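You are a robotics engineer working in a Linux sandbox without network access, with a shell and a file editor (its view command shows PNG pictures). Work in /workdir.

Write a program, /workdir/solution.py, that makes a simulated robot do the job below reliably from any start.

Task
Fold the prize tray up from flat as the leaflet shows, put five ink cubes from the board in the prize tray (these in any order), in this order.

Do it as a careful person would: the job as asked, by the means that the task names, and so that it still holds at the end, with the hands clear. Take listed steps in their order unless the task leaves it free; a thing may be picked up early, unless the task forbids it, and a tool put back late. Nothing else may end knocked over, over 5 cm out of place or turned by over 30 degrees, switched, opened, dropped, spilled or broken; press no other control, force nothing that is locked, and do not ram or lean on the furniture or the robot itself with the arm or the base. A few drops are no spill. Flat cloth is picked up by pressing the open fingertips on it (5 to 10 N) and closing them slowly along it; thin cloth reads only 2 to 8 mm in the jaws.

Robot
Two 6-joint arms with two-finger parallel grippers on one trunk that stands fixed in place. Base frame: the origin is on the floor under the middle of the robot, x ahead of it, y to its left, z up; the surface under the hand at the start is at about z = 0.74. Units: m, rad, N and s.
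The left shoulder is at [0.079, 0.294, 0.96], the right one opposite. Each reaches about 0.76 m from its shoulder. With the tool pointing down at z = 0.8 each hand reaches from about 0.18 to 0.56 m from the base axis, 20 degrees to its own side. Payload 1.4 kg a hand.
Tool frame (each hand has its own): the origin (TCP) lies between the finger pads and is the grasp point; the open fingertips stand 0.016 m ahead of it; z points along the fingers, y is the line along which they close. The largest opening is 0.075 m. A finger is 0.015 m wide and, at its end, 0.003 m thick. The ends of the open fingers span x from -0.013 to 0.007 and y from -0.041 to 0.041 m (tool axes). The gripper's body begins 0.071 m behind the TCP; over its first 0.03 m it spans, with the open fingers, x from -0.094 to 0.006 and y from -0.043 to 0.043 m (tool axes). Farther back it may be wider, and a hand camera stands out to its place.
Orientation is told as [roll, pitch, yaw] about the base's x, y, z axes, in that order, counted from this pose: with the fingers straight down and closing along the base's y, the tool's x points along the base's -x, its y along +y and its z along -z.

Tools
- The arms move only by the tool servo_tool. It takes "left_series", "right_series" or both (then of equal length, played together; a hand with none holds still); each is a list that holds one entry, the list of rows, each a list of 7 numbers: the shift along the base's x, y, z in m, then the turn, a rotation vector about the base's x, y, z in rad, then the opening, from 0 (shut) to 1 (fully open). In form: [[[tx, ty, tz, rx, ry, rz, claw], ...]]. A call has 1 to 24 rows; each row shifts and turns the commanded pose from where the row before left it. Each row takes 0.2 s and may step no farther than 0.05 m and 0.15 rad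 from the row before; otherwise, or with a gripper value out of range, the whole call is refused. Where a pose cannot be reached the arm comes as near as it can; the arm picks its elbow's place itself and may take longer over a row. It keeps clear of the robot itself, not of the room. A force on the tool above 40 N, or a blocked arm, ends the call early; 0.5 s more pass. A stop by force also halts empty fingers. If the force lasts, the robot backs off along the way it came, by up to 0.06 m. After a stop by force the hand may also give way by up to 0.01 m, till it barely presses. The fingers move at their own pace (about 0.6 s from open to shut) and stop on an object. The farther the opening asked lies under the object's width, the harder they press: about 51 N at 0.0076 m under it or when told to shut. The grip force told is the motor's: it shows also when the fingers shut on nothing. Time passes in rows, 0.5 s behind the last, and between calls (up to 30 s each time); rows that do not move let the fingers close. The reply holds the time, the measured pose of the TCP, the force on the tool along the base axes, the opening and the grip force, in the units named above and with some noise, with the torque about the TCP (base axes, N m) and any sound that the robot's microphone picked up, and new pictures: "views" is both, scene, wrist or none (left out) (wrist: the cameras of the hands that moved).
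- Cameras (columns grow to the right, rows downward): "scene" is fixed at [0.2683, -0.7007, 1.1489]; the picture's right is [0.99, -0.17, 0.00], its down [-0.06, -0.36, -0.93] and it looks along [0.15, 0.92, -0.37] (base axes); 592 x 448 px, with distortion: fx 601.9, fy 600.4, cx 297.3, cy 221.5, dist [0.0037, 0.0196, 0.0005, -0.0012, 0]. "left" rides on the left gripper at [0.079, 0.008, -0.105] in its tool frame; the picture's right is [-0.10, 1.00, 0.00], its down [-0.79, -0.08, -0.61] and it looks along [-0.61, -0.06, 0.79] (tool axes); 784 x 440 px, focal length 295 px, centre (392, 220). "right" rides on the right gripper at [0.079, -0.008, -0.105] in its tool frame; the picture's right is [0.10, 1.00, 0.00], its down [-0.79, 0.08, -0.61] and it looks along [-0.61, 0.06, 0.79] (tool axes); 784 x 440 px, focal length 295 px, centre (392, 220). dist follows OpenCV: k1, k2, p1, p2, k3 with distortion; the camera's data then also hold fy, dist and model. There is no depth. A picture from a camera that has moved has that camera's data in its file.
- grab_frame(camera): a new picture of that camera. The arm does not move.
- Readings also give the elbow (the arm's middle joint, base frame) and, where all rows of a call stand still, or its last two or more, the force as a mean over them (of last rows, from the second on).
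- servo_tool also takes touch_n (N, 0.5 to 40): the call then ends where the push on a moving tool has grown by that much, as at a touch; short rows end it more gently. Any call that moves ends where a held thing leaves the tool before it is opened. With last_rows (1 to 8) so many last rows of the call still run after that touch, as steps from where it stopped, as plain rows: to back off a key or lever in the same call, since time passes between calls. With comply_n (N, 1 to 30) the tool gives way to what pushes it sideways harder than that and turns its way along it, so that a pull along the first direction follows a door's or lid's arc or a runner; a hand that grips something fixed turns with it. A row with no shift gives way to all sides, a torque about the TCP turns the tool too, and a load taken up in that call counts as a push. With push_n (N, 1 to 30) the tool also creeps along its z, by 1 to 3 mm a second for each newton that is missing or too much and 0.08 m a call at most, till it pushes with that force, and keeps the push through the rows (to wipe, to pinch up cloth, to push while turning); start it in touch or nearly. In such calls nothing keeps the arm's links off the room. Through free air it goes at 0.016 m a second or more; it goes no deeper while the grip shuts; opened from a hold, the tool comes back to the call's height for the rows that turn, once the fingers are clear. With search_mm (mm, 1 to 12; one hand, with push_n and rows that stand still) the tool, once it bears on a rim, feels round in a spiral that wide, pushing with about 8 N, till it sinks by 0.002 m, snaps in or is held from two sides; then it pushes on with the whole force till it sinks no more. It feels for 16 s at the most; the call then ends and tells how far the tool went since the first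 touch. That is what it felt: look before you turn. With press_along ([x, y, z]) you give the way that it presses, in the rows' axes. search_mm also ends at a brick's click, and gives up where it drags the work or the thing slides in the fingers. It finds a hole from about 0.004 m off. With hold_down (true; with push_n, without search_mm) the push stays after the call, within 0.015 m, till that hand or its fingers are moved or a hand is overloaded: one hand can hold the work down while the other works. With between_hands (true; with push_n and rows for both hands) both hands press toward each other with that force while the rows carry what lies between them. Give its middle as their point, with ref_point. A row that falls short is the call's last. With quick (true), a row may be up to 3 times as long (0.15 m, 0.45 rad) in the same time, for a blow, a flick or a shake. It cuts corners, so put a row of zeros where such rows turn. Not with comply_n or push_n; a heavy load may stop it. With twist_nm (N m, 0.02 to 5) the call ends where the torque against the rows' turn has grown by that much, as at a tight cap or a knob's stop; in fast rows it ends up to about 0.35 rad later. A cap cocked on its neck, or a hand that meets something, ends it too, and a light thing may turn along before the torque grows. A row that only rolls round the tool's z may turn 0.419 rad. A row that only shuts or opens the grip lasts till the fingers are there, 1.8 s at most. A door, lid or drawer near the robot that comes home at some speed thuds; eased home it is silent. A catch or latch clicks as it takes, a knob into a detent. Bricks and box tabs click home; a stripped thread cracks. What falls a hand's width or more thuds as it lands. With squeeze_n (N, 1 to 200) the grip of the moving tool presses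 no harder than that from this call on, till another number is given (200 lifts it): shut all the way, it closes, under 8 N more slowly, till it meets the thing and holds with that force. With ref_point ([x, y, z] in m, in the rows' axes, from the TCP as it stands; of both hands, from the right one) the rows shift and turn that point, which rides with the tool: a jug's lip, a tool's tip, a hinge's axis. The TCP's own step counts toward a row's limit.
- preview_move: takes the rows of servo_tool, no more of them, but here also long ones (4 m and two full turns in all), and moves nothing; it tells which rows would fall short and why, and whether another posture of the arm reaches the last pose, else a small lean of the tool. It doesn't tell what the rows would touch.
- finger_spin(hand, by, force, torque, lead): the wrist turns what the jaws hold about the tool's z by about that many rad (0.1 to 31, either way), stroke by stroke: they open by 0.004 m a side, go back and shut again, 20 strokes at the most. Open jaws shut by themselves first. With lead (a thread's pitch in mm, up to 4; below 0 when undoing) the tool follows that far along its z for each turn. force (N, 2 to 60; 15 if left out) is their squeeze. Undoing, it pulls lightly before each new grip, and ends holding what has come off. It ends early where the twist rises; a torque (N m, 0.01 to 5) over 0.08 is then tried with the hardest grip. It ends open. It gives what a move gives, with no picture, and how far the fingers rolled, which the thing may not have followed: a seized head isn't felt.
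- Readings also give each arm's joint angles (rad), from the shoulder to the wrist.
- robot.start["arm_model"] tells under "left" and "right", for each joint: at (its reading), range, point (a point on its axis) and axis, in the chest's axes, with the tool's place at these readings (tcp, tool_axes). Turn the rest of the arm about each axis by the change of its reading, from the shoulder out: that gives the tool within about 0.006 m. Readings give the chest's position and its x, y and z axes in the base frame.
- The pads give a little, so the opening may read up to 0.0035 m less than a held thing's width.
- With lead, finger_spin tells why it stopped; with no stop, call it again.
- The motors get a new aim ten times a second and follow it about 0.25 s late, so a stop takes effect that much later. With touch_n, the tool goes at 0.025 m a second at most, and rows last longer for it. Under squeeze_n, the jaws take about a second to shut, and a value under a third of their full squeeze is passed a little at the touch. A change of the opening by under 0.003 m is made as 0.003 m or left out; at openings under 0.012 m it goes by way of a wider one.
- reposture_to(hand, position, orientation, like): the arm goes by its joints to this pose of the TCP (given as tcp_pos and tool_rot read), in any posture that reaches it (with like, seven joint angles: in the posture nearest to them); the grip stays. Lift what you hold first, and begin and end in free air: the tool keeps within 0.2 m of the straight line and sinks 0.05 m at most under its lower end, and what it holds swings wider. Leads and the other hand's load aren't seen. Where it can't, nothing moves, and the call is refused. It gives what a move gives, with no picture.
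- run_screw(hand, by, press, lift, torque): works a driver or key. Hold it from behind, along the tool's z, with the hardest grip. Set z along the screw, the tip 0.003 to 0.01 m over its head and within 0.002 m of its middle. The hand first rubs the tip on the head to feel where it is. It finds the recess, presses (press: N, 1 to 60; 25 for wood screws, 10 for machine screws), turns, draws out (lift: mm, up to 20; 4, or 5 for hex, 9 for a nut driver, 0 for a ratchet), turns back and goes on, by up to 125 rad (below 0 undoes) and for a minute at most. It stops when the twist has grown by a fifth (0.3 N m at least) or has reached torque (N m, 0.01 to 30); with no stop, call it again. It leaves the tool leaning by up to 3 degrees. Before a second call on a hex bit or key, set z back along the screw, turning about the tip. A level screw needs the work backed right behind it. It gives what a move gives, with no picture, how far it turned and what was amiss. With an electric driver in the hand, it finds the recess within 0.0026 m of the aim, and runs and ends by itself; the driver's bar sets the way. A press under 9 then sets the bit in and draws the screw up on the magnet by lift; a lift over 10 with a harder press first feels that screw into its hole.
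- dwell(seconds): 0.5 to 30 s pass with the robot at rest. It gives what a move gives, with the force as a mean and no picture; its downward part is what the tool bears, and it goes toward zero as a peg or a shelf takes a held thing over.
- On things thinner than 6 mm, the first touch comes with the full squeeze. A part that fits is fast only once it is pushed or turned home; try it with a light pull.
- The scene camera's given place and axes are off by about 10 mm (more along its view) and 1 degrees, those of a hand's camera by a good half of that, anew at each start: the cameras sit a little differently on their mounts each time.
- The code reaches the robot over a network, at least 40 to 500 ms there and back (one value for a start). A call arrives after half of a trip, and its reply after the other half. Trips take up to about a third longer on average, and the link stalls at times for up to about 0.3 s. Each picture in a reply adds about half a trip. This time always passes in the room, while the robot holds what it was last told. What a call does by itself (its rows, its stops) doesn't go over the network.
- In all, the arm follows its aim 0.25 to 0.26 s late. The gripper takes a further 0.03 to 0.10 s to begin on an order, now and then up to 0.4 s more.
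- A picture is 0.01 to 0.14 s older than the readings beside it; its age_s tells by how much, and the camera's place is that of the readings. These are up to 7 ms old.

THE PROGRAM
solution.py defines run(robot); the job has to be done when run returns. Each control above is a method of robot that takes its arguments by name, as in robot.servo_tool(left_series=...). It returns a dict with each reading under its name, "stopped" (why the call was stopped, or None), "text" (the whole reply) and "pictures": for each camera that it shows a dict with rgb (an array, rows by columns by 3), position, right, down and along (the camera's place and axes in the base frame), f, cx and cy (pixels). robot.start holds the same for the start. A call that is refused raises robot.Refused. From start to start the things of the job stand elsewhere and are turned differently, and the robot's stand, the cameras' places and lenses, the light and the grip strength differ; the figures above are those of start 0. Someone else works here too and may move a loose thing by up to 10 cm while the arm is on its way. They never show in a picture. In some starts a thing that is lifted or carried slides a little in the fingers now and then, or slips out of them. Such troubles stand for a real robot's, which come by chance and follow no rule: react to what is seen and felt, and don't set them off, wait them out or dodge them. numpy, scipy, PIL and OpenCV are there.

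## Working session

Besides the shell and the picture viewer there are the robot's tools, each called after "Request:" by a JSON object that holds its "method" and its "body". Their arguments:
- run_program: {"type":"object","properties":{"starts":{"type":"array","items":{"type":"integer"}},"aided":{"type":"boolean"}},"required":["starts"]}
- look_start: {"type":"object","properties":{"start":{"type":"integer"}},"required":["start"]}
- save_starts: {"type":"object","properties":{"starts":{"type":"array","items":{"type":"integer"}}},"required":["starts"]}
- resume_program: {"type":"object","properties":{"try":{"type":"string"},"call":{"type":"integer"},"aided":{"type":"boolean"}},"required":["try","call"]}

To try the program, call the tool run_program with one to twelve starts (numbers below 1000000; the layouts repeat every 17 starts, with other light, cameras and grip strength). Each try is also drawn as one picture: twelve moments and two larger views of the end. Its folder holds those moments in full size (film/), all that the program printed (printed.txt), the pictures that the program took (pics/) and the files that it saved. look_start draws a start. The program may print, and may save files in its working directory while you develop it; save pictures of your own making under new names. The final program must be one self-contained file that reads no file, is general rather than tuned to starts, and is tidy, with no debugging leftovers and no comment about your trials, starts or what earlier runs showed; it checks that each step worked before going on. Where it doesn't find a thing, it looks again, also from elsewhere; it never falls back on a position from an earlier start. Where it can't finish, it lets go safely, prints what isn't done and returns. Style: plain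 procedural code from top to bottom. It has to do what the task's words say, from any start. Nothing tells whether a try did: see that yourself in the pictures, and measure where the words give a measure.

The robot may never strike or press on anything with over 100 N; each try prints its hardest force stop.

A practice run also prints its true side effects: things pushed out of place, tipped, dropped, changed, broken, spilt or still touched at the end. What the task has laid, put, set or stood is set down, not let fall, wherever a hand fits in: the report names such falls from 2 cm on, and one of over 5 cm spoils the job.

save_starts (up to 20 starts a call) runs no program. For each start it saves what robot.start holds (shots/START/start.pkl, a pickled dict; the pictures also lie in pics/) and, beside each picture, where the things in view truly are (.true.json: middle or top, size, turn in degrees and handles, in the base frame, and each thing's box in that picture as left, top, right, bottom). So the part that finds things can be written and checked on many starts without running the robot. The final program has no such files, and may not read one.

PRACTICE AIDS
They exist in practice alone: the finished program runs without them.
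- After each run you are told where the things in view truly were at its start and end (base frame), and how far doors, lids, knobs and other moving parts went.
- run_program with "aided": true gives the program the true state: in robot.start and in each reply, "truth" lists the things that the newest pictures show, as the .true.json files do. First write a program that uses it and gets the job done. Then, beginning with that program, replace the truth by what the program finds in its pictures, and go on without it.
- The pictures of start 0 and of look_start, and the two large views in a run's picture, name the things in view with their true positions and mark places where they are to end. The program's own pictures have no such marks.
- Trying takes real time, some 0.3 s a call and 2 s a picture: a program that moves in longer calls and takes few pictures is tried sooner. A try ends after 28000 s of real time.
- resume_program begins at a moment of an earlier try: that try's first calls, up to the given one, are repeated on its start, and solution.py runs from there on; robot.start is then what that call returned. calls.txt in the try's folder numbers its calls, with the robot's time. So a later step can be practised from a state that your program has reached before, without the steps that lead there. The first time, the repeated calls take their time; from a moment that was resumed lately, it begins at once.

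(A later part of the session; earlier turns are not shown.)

```bash
cd /workdir; cat a_base.py b_arm.py dev.py
```

```text
"""Fold the prize tray up from its flat blank, then put the five ink cubes from the board into it.

Lengths are in metres and angles in degrees, joint angles and rotation vectors in radians. Each hand is
commanded in a frame that lies on the table (origin 'c', axes 'T'). The tray is such a frame: x runs
across it, y along it; 'side' (-1, 1) picks a long wall and 'end' (-1, 1) an end wall.
"""
import itertools

import cv2
import numpy as np
from scipy.spatial.transform import Rotation

X, Y, UP = np.eye(3)
TABLE = dict(c=np.array([0.0, 0.0, 0.74]), T=np.eye(3))

# The blank.
CARD = 0.0018
WALL_HINGE, WALL = 0.0633, 0.044
EAR_HINGE = 0.0934
END_HINGE, OUTER, TOP, INNER = 0.0958, 0.0441, 0.0048, 0.0428
QUARTER = np.array([[58, 187.5], [61, 140], [64.5, 140], [65.3, 149], [69, 153.3], [90, 153.3], [103.3, 128],
                    [105.7, 94.5], [107.2, 94.5]]) / 1000
OUTLINE = np.vstack([QUARTER, QUARTER[::-1] * [1, -1], QUARTER * [-1, -1], QUARTER[::-1] * [-1, 1]])
BOX = np.array([[1, 1], [1, -1], [-1, -1], [-1, 1]]) * [0.0655, 0.097]

# The ink cubes.
CUBES, CUBE_HEIGHT, LABEL, BOARD = 5, 0.02, 0.0253, 0.01

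# The hands, in their tool frames.
TCP, TIP = np.zeros(3), np.array([0.0, 0.0, 0.016])
OPEN = 0.074
DOWN = np.diag([-1.0, 1.0, -1.0])
FINGER = np.array([[-45, 0, -39.5], [-7.35, 0, 16], [6, 0, 16], [6, 2.5, 16], [6, 7.07, -10.6], [8.7, 18.3, -45]]) / 1000


# ---------------------------------------------------------------- geometry

def sin(angle):
    return np.sin(np.radians(angle))


def cos(angle):
    return np.cos(np.radians(angle))


def rotation(vector):
    return Rotation.from_rotvec(vector).as_matrix()


def rotation_vector(R):
    return Rotation.from_matrix(R).as_rotvec()


def about(axis, radians):
    K = np.array([[0, -axis[2], axis[1]], [axis[2], 0, -axis[0]], [-axis[1], axis[0], 0]])
    return np.eye(3) + np.sin(radians) * K + (1 - np.cos(radians)) * K @ K


def yawed(angle):
    return about(UP, np.radians(angle))


def heading(direction):
    return np.degrees(np.arctan2(direction[1], direction[0]))


def leaning(direction, angle):
    """The turn that swings an upright tool's fingertips toward a level direction."""
    return about(np.cross(direction, UP), np.radians(angle))


def facing(direction):
    """Axes of an upright tool whose camera looks toward a level direction."""
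    return yawed(heading(direction)) @ DOWN


def nearest_rotation(M):
    U, _, V = np.linalg.svd(M)
    return U @ V


def points_along(corners, step, trim=0.0):
    """Evenly spread points on a chain of lines, and the direction of the line at each."""
    points, directions = [], []
    for a, b in zip(corners[:-1], corners[1:]):
        length = np.linalg.norm(b - a)
        n = max(1, int((length - 2 * trim) / step))
        for i in range(n):
            points.append(a + (b - a) / length * (trim + (i + 0.5) / n * (length - 2 * trim)))
            directions.append((b - a) / length)
    return np.array(points), np.array(directions)


def solve(misfit, x, mean, spread, scale):
    """Robust least squares with a Gaussian prior. Gives the fit, its misfits and its covariance."""
    for _ in range(3):
        r = misfit(x)
        J = np.stack([(misfit(x + step) - r) / 1e-3 for step in np.diag(spread) * 1e-3], 1)
        w = 1 / (1 + (r / scale) ** 2)
        H = J.T @ (J * w[:, None]) + np.eye(len(x))
        x = x - spread * np.linalg.solve(H, J.T @ (w * r) + (x - mean) / spread)
    return x, misfit(x), np.linalg.inv(H) * np.outer(spread, spread)


# ---------------------------------------------------------------- the arms

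JOINTS = [0, 1, 3, 4, 5, 6]
STIFFNESS = np.array([80.0, 80.0, 80.0, 25.0, 10.0, 10.0])
STICTION = np.radians([0.25, 0.65, 0.45, 0.28, 0.42, 0.38])
# What the readings miss: joint offsets, shift and tilt of the arm's foot, shift of the tool, sag under gravity.
ERROR_MEAN = np.radians(np.r_[np.zeros(10), -1.2, np.zeros(3), 0.05, 0.12, 0.6, 0.8])
ERROR_SPREAD = np.r_[np.radians([3, 1.5, 1.5, 4, 3, 5]), 0.01, 0.01, 0.02, np.radians([0.7, 0.7]), [0.001] * 3,
                     np.radians([0.05, 0.08, 0.2, 0.3])]


def make_hand(robot, name):
    model = robot.start['arm_model'][name]
    axes = np.array(model['axis'])[JOINTS]
    chest = np.array(robot.start['chest position'])
    hand = dict(robot=robot, name=name, sign=1 if name == 'left' else -1, frame=TABLE,
                q0=np.array(model['at'])[JOINTS], limits=np.array(model['range'])[JOINTS],
                points=np.array(model['point'])[JOINTS] + chest, axes=axes / np.linalg.norm(axes, axis=1)[:, None],
                tcp=np.array(model['tcp']) + chest, tool=nearest_rotation(np.array(model['tool_axes']).T),
                errors=ERROR_MEAN.copy(), clicks=0, parked=False)
    hand['limits'][2, 0] = 0.3  # keep the elbow a little bent
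    take_readings(hand, robot.start)
    forget_command(hand)
    hand['mount'] = find_mount(hand, robot.start['pictures'][name])
    return hand


def chain(hand, q):
    """Place and axes of the tool as the robot reads them, with a point on each joint's axis and that axis."""
    R, shift = np.eye(3), np.zeros(3)
    points, axes = np.zeros((6, 3)), np.zeros((6, 3))
    for i in range(6):
        points[i], axes[i] = R @ hand['points'][i] + shift, R @ hand['axes'][i]
        R = R @ about(hand['axes'][i], q[i] - hand['q0'][i])
        shift = points[i] - R @ hand['points'][i]
    return R @ hand['tcp'] + shift, R @ hand['tool'], points, axes


def gravity_torques(hand, q):
    p, _, points, axes = chain(hand, q)
    centres = np.array([(points[1] + points[2]) / 2, (points[2] + points[3]) / 2, points[4], (points[5] + p) / 2])
    weights = 9.8 * np.array([1.4, 1.0, 0.7, 0.7])
    levers = [weights[k:] @ (centres[k:] - points[k + 1]) for k in range(4)]
    return np.array([lever[0] * axis[1] - lever[1] * axis[0] for lever, axis in zip(levers, axes[1:])])


def true_chain(hand, q, errors=None, frame=None):
    """The same as chain, with the arm's errors made up for, in the hand's frame."""
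    errors = hand['errors'] if errors is None else errors
    frame = frame or hand['frame']
    p, R, points, axes = chain(hand, q + errors[:6] + np.r_[0, errors[14:] * gravity_torques(hand, q), 0])
    turn = frame['T'].T @ about(X, errors[9]) @ about(Y, errors[10])
    foot = hand['points'][0]
    origin = (foot + errors[6:9] - frame['c']) @ frame['T']
    return origin + turn @ (p + R @ errors[11:14] - foot), turn @ R, origin + (points - foot) @ turn.T, axes @ turn.T


def inverse(hand, forward, p, R, q):
    """Joint angles near q that bring the tool to a pose, and by how much they miss it."""
    for _ in range(30):
        p1, R1, points, axes = forward(hand, q)
        miss = np.r_[p - p1, 0.3 * rotation_vector(R @ R1.T)]
        if np.linalg.norm(miss) < 5e-5:
            break
        J = np.vstack([np.cross(axes, p1 - points).T, 0.3 * axes.T])
        step = np.linalg.solve(J.T @ J + 5e-5 * np.eye(6), J.T @ miss)
        q = q + step * min(1, 0.4 / np.abs(step).max())
    return q, np.linalg.norm(miss)


def margin(hand, p, R, at=TIP):
    """How far the joints stay from their limits when the tool's point 'at' is at p; below zero if out of reach."""
    q, miss = inverse(hand, true_chain, p - R @ at, R, hand['q0'])
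    return -1.0 if miss > 1e-3 else min((q - hand['limits'][:, 0]).min(), (hand['limits'][:, 1] - q).min())


def take_readings(hand, reply):
    name = hand['name']
    R = Rotation.from_euler('xyz', reply[name + '_tool_rot']).as_matrix() @ DOWN
    q = np.array(reply[name + '_joint angles'])[JOINTS]
    hand['q'] = inverse(hand, chain, np.array(reply[name + '_tcp_pos']), R, q)[0]
    hand['width'], hand['grip'] = reply[name + '_width'], reply[name + '_grip_force']
    hand['reply'] = reply
    hand['clicks'] += sum(line.count('click') for line in reply.get('text', '').split('\n') if line.startswith('heard'))


def forget_command(hand):
    hand.update(aim=hand['q'].copy(), slack=np.zeros(6), load=np.zeros(6), push=np.zeros(3), opening=hand['width'])


def pose(hand, at=TIP):
    p, R = true_chain(hand, hand['q'])[:2]
    return p + R @ at, R


def plan_rows(hand, way, at, step, turn, mode):
    """Rows that lead the tool's point 'at' along a way, leading the soft joints by their friction and the wanted force.

    A stage of the way is (place, axes, opening, force); what is None or left out stays as it was.
    Mode 'free' starts from where the arm is; 'follow' does too, but keeps up the load that it bears there.
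    """
    q, slack, opening, push = hand['aim'], hand['slack'], hand['opening'], hand['push']
    before, bias = q + slack + hand['load'], np.zeros(6)
    if mode == 'free':
        q, push, before = hand['q'], np.zeros(3), hand['q'] + slack
    if mode == 'follow':
        q, push, bias = hand['q'], np.zeros(3), np.clip(before - hand['q'] - slack, -0.12, 0.12)
    low, high = hand['limits'].T
    p, R = true_chain(hand, q)[:2]
    p, last = p + R @ at, chain(hand, before)
    rows, states = [], []
    for stage in way:
        p1, R1, opening1, push1 = [old if new is None else new for old, new in zip((p, R, opening, push), (*stage, *[None] * 4))]
        spin = rotation_vector(R1 @ R.T)
        n = int(max(1, np.ceil(max(np.linalg.norm(p1 - p) / step, np.linalg.norm(spin) / turn, np.linalg.norm(push1 - push) / 3))))
        for k in np.arange(1, n + 1) / n:
            point, axes = p + k * (p1 - p), rotation(k * spin) @ R
            goal, miss = inverse(hand, true_chain, point - axes @ at, axes, q)
            if miss > 0.01 or np.abs(goal - q).max() > 0.8 or (goal < low - 0.1).any() or (goal > high + 0.1).any():
                raise ValueError('the %s hand cannot reach a place that it needs' % hand['name'])
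            goal = np.clip(goal, low + 0.012, high - 0.012)
            q, slack = goal, np.clip(slack + 8 * (goal - q), -STICTION, STICTION)
            width, force = opening + k * (opening1 - opening), push + k * (push1 - push)
            points, axes = true_chain(hand, q)[2:]
            load = np.cross(axes, point - points) @ force / STIFFNESS + bias
            now = chain(hand, np.clip(q + slack + load, low + 0.005, high - 0.005))
            shift, twist = now[0] - last[0], rotation_vector(now[1] @ last[1].T)
            parts = int(max(1, np.ceil(max(np.linalg.norm(shift) / 0.048, np.linalg.norm(twist) / 0.145))))
            rows += [[float(v) for v in (*shift / parts, *twist / parts, np.clip(width / 0.075, 0, 1))]] * parts
            states += [dict(aim=q, slack=slack, load=load, opening=width, push=force)] * parts
            last = now
        p, R, opening, push = p1, R1, opening1, push1
    return rows, states


def glide(hand, way, at=TIP, step=0.03, turn=0.1, mode=None, views=None, tag='', **options):
    """Move along a way (see plan_rows). False if the robot stopped short."""
    rows, states = plan_rows(hand, way, at, step, turn, mode)
    hand['parked'] = False
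    for first in range(0, len(rows), 24):
        last = min(first + 24, len(rows))
        if views and last == len(rows):
            options['views'] = views
        reply = hand['robot'].servo_tool(**{hand['name'] + '_series': [rows[first:last]]}, **options)
        take_readings(hand, reply)
        hand.update(states[last - 1])
        log(hand, reply, tag, at, states[-1]['aim'])  # DEV
        if reply['stopped'] or 'out of reach' in reply['text']:
            forget_command(hand)
            hand['opening'] = states[last - 1]['opening']
            return False
    return True


def place(hand, p, R, opening=None, at=TIP, tries=2, **options):
    """A short move in free air, corrected until the tool is there."""
    for _ in range(tries):
        if not glide(hand, [(p, R, opening)], at, mode='free', **options):
            return False
        p1, R1 = pose(hand, at)
        if np.linalg.norm(p1 - p) < 0.0015 and np.linalg.norm(rotation_vector(R1 @ R.T)) < 0.009:
            break
    return True


def travel(hand, p, R, opening=None, at=TIP, height=0.09, **options):
    """Rise clear of the things, cross over by the joints and come down to a pose."""
    low, high = hand['limits'].T

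    def raised(q):
        point, axes = true_chain(hand, q)[:2]
        lack = max(0, height - (point + axes @ at)[2])
        return np.clip(inverse(hand, true_chain, point + lack * UP, axes, q)[0], low + 0.03, high - 0.03)

    ends = raised(hand['q']), raised(inverse(hand, true_chain, p - R @ at, R, hand['q0'])[0])
    n = int(np.abs(ends[1] - ends[0]).max() / 0.25) + 1
    poses = [true_chain(hand, raised(q))[:2] for q in np.linspace(*ends, n + 1)]
    way = [(point + axes @ at, axes, opening if i else None) for i, (point, axes) in enumerate(poses)]
    rest = [()] * (3 if 'views' in options else 1)
    return glide(hand, way[int(pose(hand, at)[0][2] > height):] + [(p, R)] + rest, at, step=0.04, turn=0.14, mode='free', **options)


def go_near(hand, p, R, opening=None, **options):
    """Take a picture from the place nearest to p, on the way to the middle of the hand's range, that the fingertips reach."""
    frame = hand['frame']
    middle = frame['T'].T @ (np.array([0.36, 0.2 * hand['sign'], TABLE['c'][2] + p[2]]) - frame['c'])
    for point in np.linspace(p, middle, 11):
        if (frame['c'] + frame['T'] @ point)[0] > 0.27 and margin(hand, point, R) > 0.08:
            return travel(hand, point, R, opening, views='wrist', **options)
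    return False


def upright_for(hand, p, direction):
    """Of the two upright postures whose jaws close along a direction, the easier one to take."""
    now = pose(hand)[1]
    return max((facing(s * np.cross(UP, direction)) for s in (1, -1)),
               key=lambda R: min(0.6, margin(hand, p, R)) - 0.03 * np.linalg.norm(rotation_vector(R @ now.T)))


def let_go(hand, opening):
    """Take the load off where the hand has got to, then open the jaws."""
    glide(hand, [(*pose(hand), None, 0 * UP), ()])
    glide(hand, [(None, None, opening), (), ()], squeeze_n=200)


def withdraw(hand):
    """Let go of whatever is touched and rise clear of it."""
    let_go(hand, min(OPEN, hand['width'] + 0.025))
    p = pose(hand)[0]
    glide(hand, [(np.r_[p[:2], max(p[2], 0.1)],)], mode='free', tag='away')


def park(hand):
    frame, hand['frame'] = hand['frame'], TABLE
    hand['parked'] = travel(hand, np.array([0.3, 0.4 * hand['sign'], 0.18]), DOWN, OPEN, height=0.14, squeeze_n=200)
    hand['frame'] = frame
import pickle, os, time
DEV = dict(n=0, truth=[], known={}, tray=None, t0=time.time(), pics=0)
def say(*a):
    open('out.txt', 'a').write(' '.join(str(np.round(x, 3)) if isinstance(x, (np.ndarray, float, np.floating)) else str(x) for x in a) + '\n')
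def tr():
    T = {t['name']: t for t in DEV['truth']}
    s = ''
    if 'prize tray' in T: s += '%d,%d,%d ' % (*[round(1000 * v) for v in T['prize tray']['centre'][:2]], T['prize tray']['yaw']) + ('t%s ' % T['prize tray']['tilt'] if T['prize tray']['tilt'] else '')
    for k, t in sorted(DEV['known'].items()):
        if 'now' in t and abs(t['now']) > 2.5: s += ''.join(w[0] for w in k.split()[2:]) + (':%.0f ' if k in T else ':(%.0f) ') % t['now']
    if DEV.get('cubes'): s = s.split(' ')[0] + ' ' + ' '.join('%d,%d,%d' % (*[round(1000 * v) for v in t['centre'][:2]], 1000 * t['centre'][2] - 730) + ('t%s' % t['tilt'] if t['tilt'] else '') for t in DEV['truth'] if t['name'] == 'ink cube')
    return s
def log(hand, reply, tag, at, qgoal):
    DEV['n'] += 1
    if 'truth' in reply: DEV['truth'] = reply['truth']; DEV['known'].update({t['name']: t for t in reply['truth']})
    if qgoal is None: return
    p, R = pose(hand, at); g, Rg = true_chain(hand, qgoal)[:2]; g = g + Rg @ at
    f = lambda v: ','.join('%.0f' % x for x in v)
    extra = [l for l in reply['text'].split('\n') if 'out of reach' in l or 'heard' in l]
    if tag or extra or reply['stopped']:
        say(DEV['n'], tag, hand['name'][0], 'at', f(p * 1000), 'e', f((p - g) * 1000), 'F', f(hand['frame']['T'].T @ reply[hand['name'] + '_wrist_force']), 'w%.1f' % (hand['width'] * 1000), 'H%.0f' % reply['right_wrist_force'][2] if hand['name'] == 'left' else '', ('STOP ' + reply['stopped'][:70]) if reply['stopped'] else '', *[e[:200] for e in extra], '|', tr())
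def plain(t): return {k: v for k, v in t.items() if k not in ('robot', 'reply', 'frame')} if isinstance(t, dict) else t
def keep(hand, view):
    os.makedirs('k', exist_ok=True)
    cv2.imwrite('k/%04d.jpg' % DEV['n'], hand['reply']['pictures'][hand['name']]['rgb'][..., ::-1], [cv2.IMWRITE_JPEG_QUALITY, 97, cv2.IMWRITE_JPEG_SAMPLING_FACTOR, cv2.IMWRITE_JPEG_SAMPLING_FACTOR_444])
    pickle.dump(dict(hand=plain(hand), frame={k: v for k, v in hand['frame'].items() if k not in ('print', 'room')}, truth=hand['reply'].get('truth'), known=DEV['known'], focus=DEV.get('focus')), open('k/%04d.pkl' % DEV['n'], 'wb'))
def save_state(name, *things):
    pickle.dump((DEV['n'], DEV['known'], [plain(t) for t in things]), open(name + '.pkl', 'wb')); say('STATE', name, 'call', DEV['n'], 'real %d' % (time.time() - DEV['t0']), 'cpu %d' % time.process_time())
def resume(robot, path, n=None):
    DEV['n'], DEV['known'], (L, R, tray) = pickle.load(open(path, 'rb'))
    DEV['n'] = n or DEV['n']
    DEV['truth'] = robot.start.get('truth', []); DEV['known'].update({t['name']: t for t in DEV['truth']})
    tray.setdefault('clicks', {-1: 0, 1: 0})
    for h in (L, R):
        h.update(robot=robot, frame=tray, parked=False); take_readings(h, robot.start); h['reply'] = dict(robot.start, pictures={})
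        if n and h is L: forget_command(h)
    return L, R, tray
def crash():
    import traceback
    say('CRASH', traceback.format_exc()[-900:])
cv2.setNumThreads(1)
AIDED = False
def compare(tray, ends):
    K = DEV['known']
    if 'prize tray' not in K: return say(DEV['n'], '==', seen_text(tray))
    f = 1 if yawed(K['prize tray']['yaw'] - 90)[:, 1] @ tray['T'][:, 1] > 0 else -1
    a = lambda n: K.get('prize tray ' + n, {}).get('now', 0.0)
    S, N = {-f: 'back', f: 'front'}, {-f: 'left', f: 'right'}
    true = dict(wall={s: a(S[s] + ' wall') for s in S}, ear={(s, e): a('%s %s ear' % (N[e], S[s])) for s in S for e in N},
                end={e: (a(N[e] + ' outer wall'), a(N[e] + ' wall top') + a(N[e] + ' inner wall')) for e in N})
    bad = [abs(true['wall'][s] - tray['wall'][s]) for s in S] + [abs(true['ear'][s, e] - tray['ear'][s, e]) for s in S for e in ends] + [abs(x - y) for e in ends for x, y in zip(true['end'][e], tray['end'][e])]
    say(DEV['n'], '==', tr(), *(['SEEN', seen_text(tray)] if max(bad) > 7 else ['v%d,%d' % tray['end'][e] for e in ends]))
    if AIDED: tray.update(true)
def seen_text(tray):
    return 'w %d %d' % (tray['wall'][-1], tray['wall'][1]) + ''.join(' [%+d: e %d %d o %d c %d]' % (e, tray['ear'][-1, e], tray['ear'][1, e], *tray['end'][e]) for e in (-1, 1))
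```

```bash
cd /workdir; cat c_see.py
```

```text
# ---------------------------------------------------------------- pictures

def project(view, points):
    """Pixels of points that are given in the view's frame."""
    local = (points - view['eye']) @ view['axes']
    return local[..., :2] / np.maximum(local[..., 2:], 1e-3) * view['f'] + view['centre']


def sample(image, pixels):
    """The image's values at the pixels; zero outside it."""
    grid = pixels.astype(np.float32).reshape(-1, pixels.shape[-2], 2)
    return cv2.remap(image, grid, None, cv2.INTER_LINEAR).reshape(pixels.shape[:-1] + image.shape[2:])


def shifted(view, x):
    return dict(view, eye=view['eye'] + x[:3], axes=rotation(x[3:]) @ view['axes'])


def seen_from(view, c, T):
    """The view in the frame that has origin c and axes T in the view's present frame."""
    return dict(view, eye=T.T @ (view['eye'] - c), axes=T.T @ view['axes'])


def normals(view, points, directions):
    """Pixels of points on lines, and unit vectors across the lines' images."""
    pixels = project(view, points)
    along = project(view, points + directions * 1e-4) - pixels
    return pixels, along[..., ::-1] * [1, -1] / (np.linalg.norm(along, axis=-1, keepdims=True) + 1e-12)


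def find_edges(image, pixels, across, reach):
    """Where, within reach across each pixel, the image rises most steeply, and by how much."""
    steps = np.arange(-reach - 2, reach + 2.01, 0.5)
    profile = sample(image, pixels[:, None] + steps[None, :, None] * across[:, None])
    rise, steps = profile[:, 4:] - profile[:, :-4], steps[2:-2]
    k = np.argmax(rise[:, 1:-1] * (1 - 0.3 * (steps[1:-1] / (reach + 1)) ** 2), 1) + 1
    a, b, c = (rise[np.arange(len(k)), k + i] for i in (-1, 0, 1))
    offset = steps[k] + 0.5 * np.clip(0.5 * (a - c) / np.minimum(a - 2 * b + c, -1e-6), -1, 1)
    return pixels + offset[:, None] * across, b


def find_mount(hand, picture):
    """Place and axes of a hand's camera in the tool frame, from the outline of the fingers."""
    s = hand['sign']
    axes = np.array([[-0.0976 * s, 0.9952, 0], [-0.7871, -0.0772 * s, -0.612], [-0.609, -0.0597 * s, 0.7909]]).T
    view = dict(eye=np.array([0.079, 0.008 * s, -0.105]), axes=nearest_rotation(axes), f=picture['f'],
                centre=np.array([picture['cx'], picture['cy']]) - 0.5)
    points, directions = [], []
    for s in (-1, 1):
        corners = (FINGER + Y * hand['width'] / 2) * [1, s, 1]
        for a, b, n in zip(corners[:-1], corners[1:], (12, 3, 2, 6, 12)):
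            trim = 0.2 if n < 7 else 0.05
            points += [a + (b - a) * (trim + (1 - 2 * trim) * (i + 0.5) / n) for i in range(n)]
            directions += [(b - a) * s] * n
    points, directions = np.array(points), np.array(directions)
    image = np.log(cv2.GaussianBlur(picture['rgb'].max(2).astype(np.float32), (0, 0), 0.7) + 15)
    x = np.zeros(6)
    for reach in (28, 15, 8, 5, 3, 2, 2):
        pixels, across = normals(shifted(view, x), points, directions)
        edges, rise = find_edges(image, pixels, across, reach)
        x = solve(lambda x: 2 * ((project(shifted(view, x), points) - edges) * across).sum(1)[rise > 0.2],
                  x, np.zeros(6), np.array([0.0045] * 3 + [0.006] * 3), max(1, reach / 2))[0]
    return shifted(view, x)


def take_view(hand):
    """The picture in the hand's last reply, or else a new one, with the camera's pose in the hand's frame."""
    if hand['name'] not in hand['reply'].get('pictures', {}):
        hand['reply'] = hand['robot'].grab_frame(camera=hand['name'])
        log(hand, hand['reply'], '', TIP, None)  # DEV
    rgb = cv2.GaussianBlur(hand['reply']['pictures'][hand['name']]['rgb'].astype(np.float32), (0, 0), 0.7)
    clear = np.zeros(rgb.shape[:2], np.float32)
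    clear[3:-3, 3:-3] = 1
    body = np.array([[x, y, z] for x in (-0.096, 0.012) for y in (-0.068, 0.068) for z in (-0.066, -0.075)])
    finger = np.vstack([FINGER, [[-0.096, 0, -0.07], [-0.05, 0.012, -0.04], [-0.096, 0.02, -0.07], [0.008, 0, -0.06], [0.01, 0.024, -0.06]]])
    held = [np.array(list(itertools.product((-0.021, 0.021), (-0.017, 0.017), (-0.005, 0.028))))] * int(holds_cube(hand))
    for part in [body] + [(finger + Y * hand['width'] / 2) * [1, s, 1] for s in (-1, 1)] + held:
        hull = cv2.convexHull(project(hand['mount'], part).round().astype(np.int32))
        cv2.fillConvexPoly(clear, hull, 0)
        cv2.polylines(clear, [hull], True, 0, 9)
    p, R = pose(hand, hand['mount']['eye'])
    red, green, blue = np.moveaxis(rgb, 2, 0)
    view = dict(hand['mount'], eye=p, axes=R @ hand['mount']['axes'], q=hand['q'].copy(), rgb=rgb, clear=clear,
                teal=(np.minimum(green, 1.1 * blue) - red) / (green + red + 20))
    keep(hand, view)  # DEV
    return view


def plane(xs, ys, z):
    """A level grid of points; rows go along x, columns along y."""
    return np.stack(np.broadcast_arrays(xs[:, None], ys[None, :], z), -1)


# ---------------------------------------------------------------- finding the blank, and learning the arms' errors from it

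def search_outline(view, outline, reach, yaws, cell=0.004, height=0.0, least=1.0):
    """Best fit of a teal shape near the origin of the view's frame: likeness (0 to 1), centre, axes.

    Of a shape with a height only the rim counts, as things may stand in it. 'least' is the share that should be in view.
    """
    half, slack = int(np.linalg.norm(outline, axis=1).max() / cell) + 5, int(reach / cell)
    steps = np.arange(-half - slack, half + slack + 1) * cell
    pixels = project(view, np.array([plane(steps, steps, z) for z in (0.0, height)]))
    teal = sample(view['teal'], pixels)
    votes = np.select([teal > 0.16, teal > -0.13], [1, -1], 0)  # wood tells nothing: the board may lie on the card
    evidence = (votes * sample(view['clear'], pixels)).min(0).astype(np.float32)
    centres = plane(steps[half:-half], steps[half:-half], 0.0)
    best, square = (-np.inf, None, None), np.ones((9, 9), np.uint8)
    for yaw in yaws:
        shape = np.zeros((2 * half + 1,) * 2, np.uint8)
        corners = outline @ yawed(yaw)[:2, :2].T / cell + half
        cv2.fillPoly(shape, [(corners[:, ::-1] * 16).round().astype(np.int32)], 1, shift=4)
        kernel = 2 * shape.astype(np.float32) - cv2.dilate(shape, square) - (height > 0) * cv2.erode(shape, square)
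        seen = cv2.matchTemplate(np.abs(evidence), np.abs(kernel), cv2.TM_CCORR)
        score = cv2.matchTemplate(evidence, kernel, cv2.TM_CCORR) / np.maximum(seen, least * np.abs(kernel).sum())
        if score.max() > best[0]:
            best = score.max(), centres[np.unravel_index(np.argmax(score), score.shape)], yawed(yaw)
    return best


def fit_blank(view):
    """The camera's pose over the flat blank, refined on its outline, with its covariance and how many points are fitting."""
    corners = np.c_[np.vstack([OUTLINE, OUTLINE[:1]]), np.full(len(OUTLINE) + 1, 0.0015)]
    points, directions = points_along(corners[::-1], 0.004, 0.001)
    x = np.zeros(6)
    for reach in (24, 14, 8, 5, 3, 2, 2):
        pixels, across = normals(shifted(view, x), points, directions)
        edges, rise = find_edges(view['teal'], pixels, across, reach)
        inside, outside = (sample(view['teal'], edges + k * across) for k in (3, -3))
        good = (rise > 0.07) & (inside > 0.15) & (np.abs(outside) < 0.13) & (sample(view['clear'], edges) > 0.99)
        x, misfits, covariance = solve(lambda x: 2 * ((project(shifted(view, x), points) - edges) * across).sum(1)[good],
                                       x, np.zeros(6), np.array([0.03] * 3 + [0.1] * 3), max(1, reach / 2))
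    return dict(shifted(view, x), covariance=covariance + np.diag([0.0006] * 3 + [0.003] * 3) ** 2, fitting=np.sum(np.abs(misfits) < 2))


def locate_camera(view):
    """The best fit to the flat blank from several first guesses."""
    guesses = [seen_from(view, height * UP, np.eye(3)) for height in (-0.016, 0, 0.016)]
    guesses = [seen_from(guess, *search_outline(guess, OUTLINE, 0.12, range(-21, 22, 3))[1:]) for guess in guesses]
    guesses = [view] + [seen_from(guess, along * Y, np.eye(3)) for guess in guesses for along in (-0.02, 0, 0.02)]
    return max((fit_blank(guess) for guess in guesses), key=lambda fit: fit['fitting'])


def fit_errors(hand, tray, views, tray_spread):
    """The arm's errors and the blank's place that best explain the camera poses that were seen."""
    weights = [np.linalg.inv(np.linalg.cholesky(view['covariance'])) for view in views]

    def frame(x):
        return dict(c=tray['c'] + [x[-3], x[-2], 0], T=about(UP, x[-1]) @ tray['T'])

    def misfit(x):
        poses = [true_chain(hand, view['q'], x[:-3], frame(x))[:2] for view in views]
        return np.concatenate([weight @ np.r_[p + R @ hand['mount']['eye'] - view['eye'],
                                              rotation_vector(R @ hand['mount']['axes'] @ view['axes'].T)]
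                               for (p, R), view, weight in zip(poses, views, weights)])

    x, misfits, _ = solve(misfit, np.r_[hand['errors'], 0, 0, 0], np.r_[ERROR_MEAN, 0, 0, 0],
                          np.r_[ERROR_SPREAD, np.array([1, 1, 5]) * tray_spread], 2.5)
    return dict(errors=x[:-3], frame=frame(x), views=list(views), misfit=np.sqrt(np.mean(misfits ** 2)))


def learn_errors(hand, tray, views, tray_spread):
    """Set the arm's errors and the blank's place by the views, less one if they disagree. Gives those that were used."""
    fit = fit_errors(hand, tray, views, tray_spread)
    if fit['misfit'] > 1.5 and len(views) > 1:
        fit = min((fit_errors(hand, tray, rest, tray_spread) for rest in itertools.combinations(views, len(views) - 1)),
                  key=lambda fit: fit['misfit'])
    say('sight', hand['name'], len(views), len(fit['views']), '%.2f' % fit['misfit'])  # DEV
    hand['errors'] = fit['errors']
    tray.update(fit['frame'])
    return fit['views']


def find_blank(hand, tray):
    """Look for the flat blank, from where the hand is and then from elsewhere."""
    hand['frame'] = dict(TABLE, c=TABLE['c'] + 0.42 * X + 0.1 * Y)
    for spot in (None, (-0.02, 0.1), (0.03, 0.0), (-0.02, 0.25), (-0.06, -0.1), (-0.1, 0.1)):
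        if spot:
            go_near(hand, np.r_[spot, 0.22], leaning(X, 10) @ DOWN, OPEN)
        likeness, c, T = search_outline(take_view(hand), OUTLINE, 0.4, range(-90, 90, 4))
        say('find', likeness, c, heading(T[:, 0]))  # DEV
        if likeness > 0.55:
            tray.update(c=hand['frame']['c'] + c, T=T)
            return
    raise ValueError('the flat blank is not to be seen')


def sight_blank(hand, tray, stands, tray_spread):
    """Look at the blank from several stands (x, y, height, yaw, pitch, roll). Gives the views."""
    views = []
    hand['errors'] = ERROR_MEAN.copy()
    for x, y, height, yaw, pitch, roll in stands:
        hand['frame'] = TABLE
        if not go_near(hand, np.r_[tray['c'][:2] + [x, y], height], yawed(yaw) @ leaning(X, pitch) @ leaning(Y, roll) @ DOWN, 0.0):
            continue
        hand['frame'] = tray
        view = locate_camera(take_view(hand))
        if view['fitting'] >= 70:
            views = learn_errors(hand, tray, views + [view], tray_spread)
    if len(views) < 4 or fit_errors(hand, tray, views, tray_spread)['misfit'] > 2:
        raise ValueError('the views of the flat blank do not agree')
    park(hand)
    return views


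def learn_print(tray, views):
    """Note the card's colour and the print on the tray's floor, by which the tray is followed from here on."""
    pixels = [project(view, plane(np.arange(-58, 59) / 1000, np.arange(-86, 87) / 1000, CARD)) for view in views]
    clear = np.array([sample(view['clear'], at) for view, at in zip(views, pixels)]) > 0.99
    teal = np.array([sample(view['teal'], at) for view, at in zip(views, pixels)])
    tray['teal'] = np.median(teal[clear])
    tray['print'] = ((strokes(teal, 15) * clear).sum(0) / np.maximum(clear.sum(0), 1)).astype(np.float32)


def strokes(teal, size):
    """Thin pale lines on teal."""
    if teal.ndim > 2:
        return np.array([strokes(layer, size) for layer in teal])
    return cv2.morphologyEx(teal, cv2.MORPH_BLACKHAT, np.ones((size, size), np.uint8))


def learn_table(tray, views):
    """Map how far each place lies inside the free part of the table; below zero off it or under another thing."""
    grid = plane(np.arange(0.1, 0.8, 0.005), np.arange(-0.4, 0.7, 0.005), TABLE['c'][2])
    local = (grid - tray['c']) @ tray['T']
    beyond = np.array([[-cv2.pointPolygonTest(OUTLINE.astype(np.float32), (float(x), float(y)), True) for x, y, _ in row] for row in local])
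    votes = np.zeros(beyond.shape)
    for view in views:
        pixels = project(view, local)
        seen = sample(view['clear'], pixels) > 0.99
        shade = np.log(sample(view['rgb'], pixels) + 10)
        shade -= np.median(shade[seen & (beyond > 0.005) & (beyond < 0.025)], 0)
        alike = (np.ptp(shade, axis=2) < 0.085) & (shade[..., 1] > -0.7) & (shade[..., 1] < 0.35)
        votes += seen * np.where(alike, 1, -1) / np.linalg.norm(local - view['eye'], axis=2) ** 2
    free = cv2.morphologyEx(((votes > 0) | (beyond < 0.002)).astype(np.uint8), cv2.MORPH_CLOSE, np.ones((3, 3), np.uint8))
    labels = cv2.connectedComponents(cv2.morphologyEx(free, cv2.MORPH_OPEN, np.ones((9, 9), np.uint8)))[1]
    free = (labels == labels.flat[np.argmin(beyond)]).astype(np.uint8)
    tray['room'] = 0.005 * (cv2.distanceTransform(free, cv2.DIST_L2, 3) - cv2.distanceTransform(1 - free, cv2.DIST_L2, 3))


def room_at(tray, points):
    return sample(tray['room'], (points[..., 1::-1] - [-0.4, 0.1]) / 0.005)


def survey(left, right):
    """Find the flat blank and learn both arms' errors, the print and the free table from it."""
    tray = dict(wall={-1: 0, 1: 0}, ear={(side, end): 0 for side in (-1, 1) for end in (-1, 1)}, end={-1: (0, 0), 1: (0, 0)},
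                clicks={-1: 0, 1: 0}, tries=0, filling=False, filled=[])
    park(right)
    find_blank(left, tray)
    views = sight_blank(left, tray, [(0, 0, 0.17, 0, -5, 0), (-0.03, 0, 0.07, 0, 10, 20), (-0.03, 0.02, 0.07, -30, 0, -25),
                                     (0, 0.06, 0.07, -90, 0, 0), (-0.02, 0.11, 0.06, -90, 25, 20), (0.02, -0.03, 0.07, -80, -15, -25),
                                     (-0.02, -0.04, 0.07, 60, 0, 0), (-0.06, 0, 0.15, -20, -10, 0)], 0.1)
    learn_print(tray, views)
    learn_table(tray, views)
    sight_blank(right, tray, [(-0.04, -0.12, 0.12, 45, 10, 0), (-0.03, -0.09, 0.07, 90, 25, 0), (-0.06, -0.1, 0.07, 10, 10, 30),
                              (-0.02, -0.11, 0.07, 70, 10, -20), (-0.04, -0.04, 0.07, 60, 30, 0), (-0.05, -0.2, 0.1, 0, 0, 0),
                              (0, -0.22, 0.09, 90, 25, 15)], 1e-5)
    left['frame'] = tray
    view = go_near(left, 0.14 * UP, tray['T'].T @ DOWN, OPEN) and track(left, tray)
    if not view or view['moved'] > 0.012:
        raise ValueError('the flat blank has been moved')
    return tray


# ---------------------------------------------------------------- following the tray and its flaps

def match_print(view, tray, cell, reach, yaws):
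    """Best fit of the floor's print near the origin of the view's frame: likeness (0 to 1), shift, turn."""
    half, slack = int(0.105 / cell), int(reach / cell)
    steps = np.arange(-half - slack, half + slack + 1) * cell
    pixels = project(view, plane(steps, steps, CARD))
    clear = (sample(view['clear'], pixels) > 0.99).astype(np.float32)
    teal = sample(cv2.GaussianBlur(view['teal'], (0, 0), 500 * cell), pixels)
    seen = strokes(np.where(clear > 0, teal, 0).astype(np.float32), int(0.015 / cell) | 1) * clear
    known = cv2.GaussianBlur(tray['print'], (0, 0), 400 * cell)
    grid = plane(steps[slack:-slack], steps[slack:-slack], 0.0)
    scores = []
    for yaw in yaws:
        at = (grid @ yawed(yaw))[..., 1::-1] * 1000 + [86, 58]
        inside = sample(np.ones_like(known), at)
        pattern = sample(known, at) - inside * known.mean()
        power = np.maximum(cv2.matchTemplate(seen ** 2, inside, cv2.TM_CCORR), 0.3 * np.sum(pattern ** 2))
        scores.append(cv2.matchTemplate(seen, pattern, cv2.TM_CCORR) / np.sqrt(power * np.sum(pattern ** 2)))
    scores = np.pad(scores, 1, mode='reflect')
    peak = np.array(np.unravel_index(np.argmax(scores[1:-1, 1:-1, 1:-1]), np.array(scores.shape) - 2)) + 1
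    top = scores[tuple(peak)]
    low, high = (np.array([scores[tuple(peak + s * step)] for step in np.eye(3, dtype=int)]) for s in (-1, 1))
    k, i, j = peak - 1 + 0.5 * (low - high) / np.minimum(low - 2 * top + high, -1e-9)
    return top, np.array([i - slack, j - slack, 0]) * cell, yawed(np.interp(k, np.arange(len(yaws)), yaws))


def track(hand, tray, yaws=range(-40, 41, 4)):
    """Set the tray's place by the hand's picture. Gives the view in the tray's new frame, or None if it isn't found."""
    view = take_view(hand)
    _, shift, turn = match_print(view, tray, 0.003, 0.15, yaws)
    likeness, more, further = match_print(seen_from(view, shift, turn), tray, 0.001, 0.005, np.arange(-4, 4.1, 1))
    found = likeness > (0.45 if tray['filling'] and np.linalg.norm(shift) > 0.012 else 0.35)
    DEV['track'] = 'p%.2f' % likeness  # DEV
    if tray['filling'] and not found:  # the cubes hide the print, so go by the rim
        likeness, shift, turn = search_outline(view, BOX, 0.15, range(-40, 41, 4), 0.003, WALL, 0.4)
        _, more, further = search_outline(seen_from(view, shift, turn), BOX, 0.005, range(-3, 4), 0.001, WALL, 0.1)
        found = likeness > 0.6
    shift, turn = shift + turn @ more, turn @ further
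    DEV['track'] += ' %.2f %s %.1f' % (likeness, (shift[:2] * 1000).round(), heading(turn[:, 0]))  # DEV
    if not found:
        say('lost', DEV['n'], DEV['track'])  # DEV
        return None
    tray.update(c=tray['c'] + tray['T'] @ shift, T=tray['T'] @ turn)
    return dict(seen_from(view, shift, turn), moved=np.linalg.norm(shift) + 0.1 * np.linalg.norm(rotation_vector(turn)))


def wall_point(side, wall, up, along, ear=0.0):
    """A point of a long wall or its ear that lies so far from the wall's hinge and along it when flat."""
    beyond = np.maximum(0, np.abs(along) - EAR_HINGE)
    inward = beyond * sin(ear)
    return np.stack(np.broadcast_arrays(side * (WALL_HINGE + up * cos(wall) - inward * sin(wall)),
                                        along - np.sign(along) * beyond * (1 - cos(ear)),
                                        CARD / 2 + up * sin(wall) + inward * cos(wall)), -1)


def end_point(end, outer, curl, across, length):
    """A point of an end flap that lies so far from its hinge when flat; curl is the bend from outer to inner wall."""
    angles = outer, outer + np.maximum(0, 0.72 * (curl - 50)), outer + curl
    parts = np.minimum(length, OUTER), np.clip(length - OUTER, 0, TOP), np.maximum(0, length - OUTER - TOP)
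    return np.stack(np.broadcast_arrays(across, end * (END_HINGE + sum(part * cos(a) for part, a in zip(parts, angles))),
                                        CARD / 2 + sum(part * sin(a) for part, a in zip(parts, angles))), -1)


def evidence(views, tray, shape, edges, faces):
    """For each guess of a flap's shape: how many of its edge points show an edge, less its face points that aren't teal."""
    points, directions = (np.vstack(parts) for parts in zip(*(points_along(np.array(edge) / 1000, 0.005) for edge in edges)))
    on_edge, ahead, on_face = (shape(*flat.T) for flat in (points, points + 0.001 * directions, np.array(faces) / 1000))
    total = 0
    for view in views:
        teal = np.clip(view['teal'] / tray['teal'], 0.2, 0.9)
        pixels, across = normals(view, on_edge, ahead - on_edge)
        step = np.abs(sample(teal, pixels + 1.5 * across) - sample(teal, pixels - 1.5 * across))
        total = total + np.sum((np.minimum(step / 0.35, 1) - 0.25) * sample(view['clear'], pixels), -1)
        pixels = project(view, on_face)
        total = total - np.sum((sample(teal, pixels) < 0.45) * sample(view['clear'], pixels), -1)
    return total


def measure_flaps(views, tray, ends):
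    """Set the angles of the long walls, and of the ears and end flaps at the given ends."""
    for side in (-1, 1):
        angles = np.arange(-2, 112.0)
        score = evidence(views, tray, lambda up, along: wall_point(side, angles[:, None], up, along),
                         [[(44, -92), (44, 92)]], [(36, along) for along in range(-85, 86, 10)])
        for end in (-1, 1):
            score = score + evidence(views, tray, lambda up, along: wall_point(side, angles[:, None], up, end * along, tray['ear'][side, end]),
                                     [[(42.4, 96), (40, 128), (26.7, 153.3), (5, 153.3)]], [(30, 110), (28, 130), (15, 145)]) * (tray['ear'][side, end] < 8)
        tray['wall'][side] = wall = angles[np.argmax(score)]
        for end in ends if wall > 60 else ():
            angles = np.arange(-6, 150.0)
            score = evidence(views, tray, lambda up, along: wall_point(side, wall, up, end * along, angles[:, None]),
                             [[(42.4, 96), (40, 128), (26.7, 153.3), (5, 153.3)]], [(30, 110), (28, 130), (15, 145)])
            tray['ear'][side, end] = angles[np.argmax(score)]
    for end in ends:
        outer, curl = (grid.reshape(-1, 1) for grid in np.meshgrid(np.arange(0, 100.0, 2), np.arange(-4, 196.0, 2)))
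        score = evidence(views, tray, lambda across, length: end_point(end, outer, curl, across, length),
                         [[(-64, 2), (-64, 44)], [(64, 2), (64, 44)], [(-61, 49), (-58, 91.7), (58, 91.7), (61, 49)]],
                         [(across, length) for across in (-50, -25, 0, 25, 50) for length in (20, 38, 56, 70, 85)])
        tray['end'][end] = outer[np.argmax(score), 0], curl[np.argmax(score), 0]


def find_again(hand, tray):
    """Look for the tray from higher up and from several sides."""
    for offset in (0 * X, 0.1 * Y, -0.1 * Y, 0.08 * X, -0.08 * X):
        hand['frame'] = TABLE
        go_near(hand, np.r_[tray['c'][:2], 0.2] + offset, DOWN)
        hand['frame'] = tray
        if track(hand, tray, range(-180, 180, 4)):
            return
    raise ValueError('the tray is not to be seen')


def look(hand, tray, focus, out, ends=()):
    """Look down on a part of the tray from two stands, and measure the tray's place and its flaps."""
    hand['frame'], views = tray, []
    for _ in range(8):
        R = upright_for(hand, focus + 0.1 * UP, out)
        k = 1 - 2 * len(views)
        if not go_near(hand, focus + k * (0.045 * out + 0.02 * R[:, 0]) + 0.12 * UP, R, OPEN, squeeze_n=200):
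            out = np.cross(UP, out)
            continue
        DEV['focus'] = focus, out, ends, len(views)  # DEV
        view = track(hand, tray)
        DEV['focus'] = None  # DEV
        if not view:
            find_again(hand, tray)
        views = views + [view] if view and view['moved'] < 0.03 else []
        if len(views) == 2:
            measure_flaps(views, tray, ends)
            compare(tray, ends)  # DEV
            return
    raise ValueError('the tray does not come into clear view')


def still_there(hand, tray):
    """Refine the tray's place from the picture that the hand took on arriving above it. False if it was moved."""
    view = track(hand, tray)
    return not view or view['moved'] < 0.012
```

```bash
cd /workdir; grep -E "^==|CRASH|STATE|ear swept|^--" runs/073_start59/out.txt | cut -c1-210 | head -70
```

```text
STATE cal call 19 real 55 cpu 5
-- settle [0.385 0.175 0.74 ] 0.01 -21.81
STATE walls call 248 real 521 cpu 22
STATE held1_255 call 255 real 534 cpu 23
262 ear swept 149 l at 42,64,18 e 1,-2,2 F -4,1,1 w0.0 H18  | 355,172,89 bw:82 fw:84 lfe:-8 rfe:148 
271 ear swept 149 l at -42,65,14 e -1,-1,-1 F 4,1,-1 w0.0 H17  | 355,172,89 bw:79 fw:(78) lfe:-8 rbe:152 rfe:75 
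STATE tuck1_383 call 383 real 801 cpu 33
STATE end1 call 407 real 837 cpu 34
-- settle [0.385 0.175 0.74 ] 0.004 -179.78
STATE held-1_422 call 422 real 870 cpu 37
430 ear swept 149 l at -42,-65,15 e -2,1,1 F 3,-1,0 w0.0 H18  | 374,170,-90 bw:87 fw:88 lbe:148 lfe:(-8) rbe:90 rfe:90 riw:88 row:89 rwt:91 
STATE tuck-1_509 call 509 real 1059 cpu 43
STATE end2 call 533 real 1146 cpu 44
```

```bash
cd /workdir; awk '$1 ~ /^[0-9]+$/ {n=$1} n>=0 && n<=445' runs/073_start59/out.txt | grep -E " == |LIFT|folded|ear swept|STATE|carried|drag" | sed -E 's/ l at .*\|//' | cut -c1-190 | head -120
```

```text
STATE cal call 19 real 55 cpu 5
21 == 364,239,111 
30 LIFT v1 rest -1.0 wall x-1 w48.8 g12 rolled 36 361,238,111 
33 == 362,239,111 
39 LIFT v2 rest 1.0 wall x1 w62.8 g10 rolled 36 364,239,111 
42 == 363,238,111 
51 LIFT v3 rest 3.0 wall x1 w38.5 g0 rolled 36 364,238,111 
54 == 360,238,112 
60 LIFT v0 rest 2.0 wall x1 w65.7 g12 rolled 36 363,239,112 
63 == 362,239,112 
71 LIFT v1 rest -1.0 wall x-1 w46.5 g13 rolled 36 357,237,112 
74 == 357,237,112 
80 LIFT v2 rest 2.0 wall x1 w62.4 g12 rolled 36 359,237,112 
83 == 359,236,112 
92 LIFT v3 rest -1.0 wall x-1 w39.4 g0 rolled 36 354,234,112 
95 == 354,234,112 
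101 LIFT v0 rest 2.0 wall x1 w65.7 g15 rolled 36 353,234,112 fw:25 
104 == 352,233,112 fw:25 
109 LIFT v1 rest 24.0 wall x1 w67.6 g9 rolled 36 354,233,112 fw:90 
112 == 351,231,112 fw:45 
117 folded 142 in38 351,231,112 fw:126 
120 == 350,230,112 fw:68 
124 folded 158 in48 351,230,112 fw:145 lfe:-17 rfe:-17 
127 == 347,228,111 fw:79 
131 folded 158 in48 349,228,111 fw:146 lfe:-21 rfe:-21 
134 == 346,225,111 fw:84 lfe:-6 rfe:-6 
139 carried 6 372,170,90 fw:85 lfe:-6 rfe:-6 
142 == 372,170,90 fw:84 lfe:-6 rfe:-6 
148 LIFT v2 rest -1.0 wall x-1 w63.1 g14 rolled 36 370,170,90 fw:84 lfe:(-6) rfe:-6 
151 == 370,170,90 fw:84 lfe:-6 rfe:-6 
156 folded 158 in47 371,170,90 fw:148 lfe:-24 rfe:-24 
159 == 368,169,90 fw:86 lfe:-8 rfe:-8 
167 LIFT v3 rest 0.0 wall x-1 w38.4 g0 rolled 36 363,169,90 fw:86 lfe:(-8) rfe:(-8) 
170 == 363,170,90 fw:86 lfe:-8 rfe:-8 
176 LIFT v0 rest -2.0 wall x-1 w63.4 g13 rolled 36 358,170,90 fw:86 lfe:(-8) rfe:-8 
179 == 358,170,90 fw:86 lfe:-8 rfe:-8 
188 LIFT v1 rest -2.0 wall x-1 w42.5 g12 rolled 36 353,170,90 fw:86 lfe:(-8) rfe:(-8) 
191 == 353,170,90 fw:86 lfe:-8 rfe:-8 
197 LIFT v2 rest -2.0 wall x-1 w62.1 g14 rolled 36 351,170,90 bw:15 fw:85 lfe:(-8) rfe:-8 
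200 == 350,171,90 bw:15 fw:85 lfe:-8 rfe:(-8) 
206 LIFT v3 rest 12.0 wall x-1 w68.1 g13 rolled 36 351,171,89 bw:67 fw:85 lfe:-8 rfe:(-8) 
209 == 360,171,89 bw:31 fw:85 lfe:-8 rfe:(-8) 
214 LIFT v0 rest 30.0 wall x-1 w65.3 g9 rolled 36 358,171,89 bw:94 fw:85 lfe:(-8) rfe:-8 
217 == 358,171,89 bw:48 fw:85 lfe:-8 rfe:(-8) 
222 folded 142 in36 358,171,89 bw:128 fw:85 lfe:(-8) rfe:-8 
225 == 357,171,89 bw:67 fw:85 lfe:-8 rfe:(-8) 
230 folded 158 in46 356,171,89 bw:140 fw:85 lbe:-6 lfe:(-8) rbe:-6 rfe:-8 
233 == 357,171,89 bw:77 fw:85 lfe:-8 rfe:(-8) 
237 folded 158 in43 355,171,89 bw:140 fw:85 lbe:-5 lfe:(-8) rbe:-5 rfe:-8 
240 == 355,171,89 bw:80 fw:85 lfe:-8 rfe:(-8) 
245 folded 158 in45 354,172,89 bw:141 fw:85 lbe:-7 lfe:(-8) rbe:-7 rfe:-8 
248 == 355,172,89 bw:82 fw:85 lfe:-8 rfe:(-8) 
STATE walls call 248 real 521 cpu 22
250 == 355,172,89 bw:82 fw:85 lfe:-8 rfe:-8 
STATE held1_255 call 255 real 534 cpu 23
257 == 355,172,89 bw:82 fw:85 lfe:-8 rfe:-8  v2,-4
262 ear swept 149 355,172,89 bw:82 fw:84 lfe:-8 rfe:148 
265 == 355,172,89 bw:82 fw:78 lfe:-8 rfe:75  v2,-4
271 ear swept 149 355,172,89 bw:79 fw:(78) lfe:-8 rbe:152 rfe:75 
274 == 355,172,89 bw:74 fw:78 lfe:-8 rbe:78 rfe:75  v0,-2
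284 LIFT v1 rest -2.0 end x0 w43.2 g17 rolled 28 355,173,89 bw:(74) fw:(78) lfe:-8 rbe:83 rfe:75 
287 == 355,173,89 bw:78 fw:78 lfe:-8 rbe:78 rfe:75  v0,0
293 LIFT v2 rest 0.0 end x0 w56.3 g2 rolled 28 355,174,89 bw:(78) fw:(78) lfe:-8 rbe:83 rfe:91 riw:23 rwt:13 
296 == 355,174,89 bw:82 fw:83 lfe:-8 rbe:78 rfe:75 riw:(6)  v2,0
306 LIFT v3 rest 0.0 end x0 w41.9 g0 rolled 28 355,174,89 bw:(82) fw:(83) lfe:-8 rbe:78 rfe:75 riw:3 rwt:-3 
309 == 355,174,89 bw:82 fw:83 lfe:-8 rbe:78 rfe:75 riw:(5)  v2,0
315 LIFT v0 rest 0.0 end x0 w58.5 g7 rolled 28 355,175,89 bw:(82) fw:(83) lfe:-8 rbe:94 rfe:77 riw:32 rwt:10 
318 == 355,175,89 bw:81 fw:85 lfe:-8 rbe:78 rfe:75 riw:(10)  v0,10
324 LIFT v1 rest 10.0 end x0 w64.4 g7 rolled 28 355,175,89 bw:(81) fw:(85) lfe:-8 rbe:93 rfe:108 riw:50 rwt:6 
327 == 355,175,89 bw:82 fw:86 lfe:-8 rbe:78 rfe:75 riw:(21)  v0,22
334 LIFT v2 rest 22.0 end x0 w62.9 g8 rolled 28 355,175,89 bw:(82) fw:(86) lfe:-8 rbe:89 rfe:106 riw:58 rwt:5 
337 == 355,175,89 bw:82 fw:86 lfe:-8 rbe:78 rfe:75 riw:(26)  v0,28
344 LIFT v3 rest 28.0 end x0 w58.4 g8 rolled 28 356,176,89 bw:(82) fw:(86) lfe:-8 rbe:97 rfe:108 riw:74 rwt:12 
347 == 356,176,89 bw:82 fw:86 lfe:-8 rbe:78 rfe:75 riw:(37)  v0,40
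354 LIFT v0 rest 40.0 end x0 w53.0 g8 rolled 28 356,177,89 bw:(82) fw:(86) lfe:-8 rbe:94 rfe:110 riw:89 rwt:12 
357 == 356,177,89 bw:82 fw:86 lfe:-8 rbe:78 rfe:75 riw:(45)  v0,48
369 == 356,177,89 bw:82 fw:86 lfe:-8 rbe:78 rfe:75 riw:(28) rwt:(59)  v2,90
382 == 356,179,89 bw:78 fw:80 lfe:-8 rbe:(80) rfe:75 riw:24 row:(54) rwt:(44)  SEEN w 80 80 [-1: e 0 0 o 0 c 0] [+1: e 79 77 o 44 c 60]
STATE tuck1_383 call 383 real 801 cpu 33
402 == 356,180,89 bw:87 fw:87 lfe:-8 rbe:(90) rfe:(90) riw:91 row:(89) rwt:90  SEEN w 81 89 [-1: e 0 0 o 0 c 0] [+1: e 85 84 o 92 c 192]
STATE end1 call 407 real 837 cpu 34
409 == 356,180,89 bw:87 fw:87 lfe:-8 rbe:(90) rfe:(90) riw:91 row:(89) rwt:90 
413 carried 21 375,173,-15 t1 bw:87 fw:88 lfe:-8 rbe:90 rfe:90 riw:91 row:89 rwt:90 
414 carried 21 374,170,-90 bw:87 fw:88 lfe:-8 rbe:90 rfe:90 riw:91 row:89 rwt:90 
417 == 374,170,-90 bw:87 fw:88 lfe:-8 rbe:90 rfe:(90) riw:91 row:(89) rwt:90 
STATE held-1_422 call 422 real 870 cpu 37
424 == 374,170,-90 bw:87 fw:88 lfe:(-8) rbe:90 rfe:90 riw:88 row:89 rwt:91  SEEN w 90 84 [-1: e 0 132 o 0 c -2] [+1: e 85 84 o 92 c 192]
430 ear swept 149 374,170,-90 bw:87 fw:88 lbe:148 lfe:(-8) rbe:90 rfe:90 riw:88 row:89 rwt:91 
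433 == 374,170,-90 bw:87 fw:88 lbe:76 lfe:(-8) rbe:90 rfe:90 riw:88 row:89 rwt:91  SEEN w 90 85 [-1: e 74 132 o 0 c 0] [+1: e 85 84 o 92 c 192]
443 LIFT v1 rest 0.0 end x-0 w43.6 g14 rolled 28 375,170,-90 bw:(87) fw:(88) lbe:(76) lfe:-8 liw:29 rbe:90 rfe:90 riw:88 row:89 rwt:91 
```

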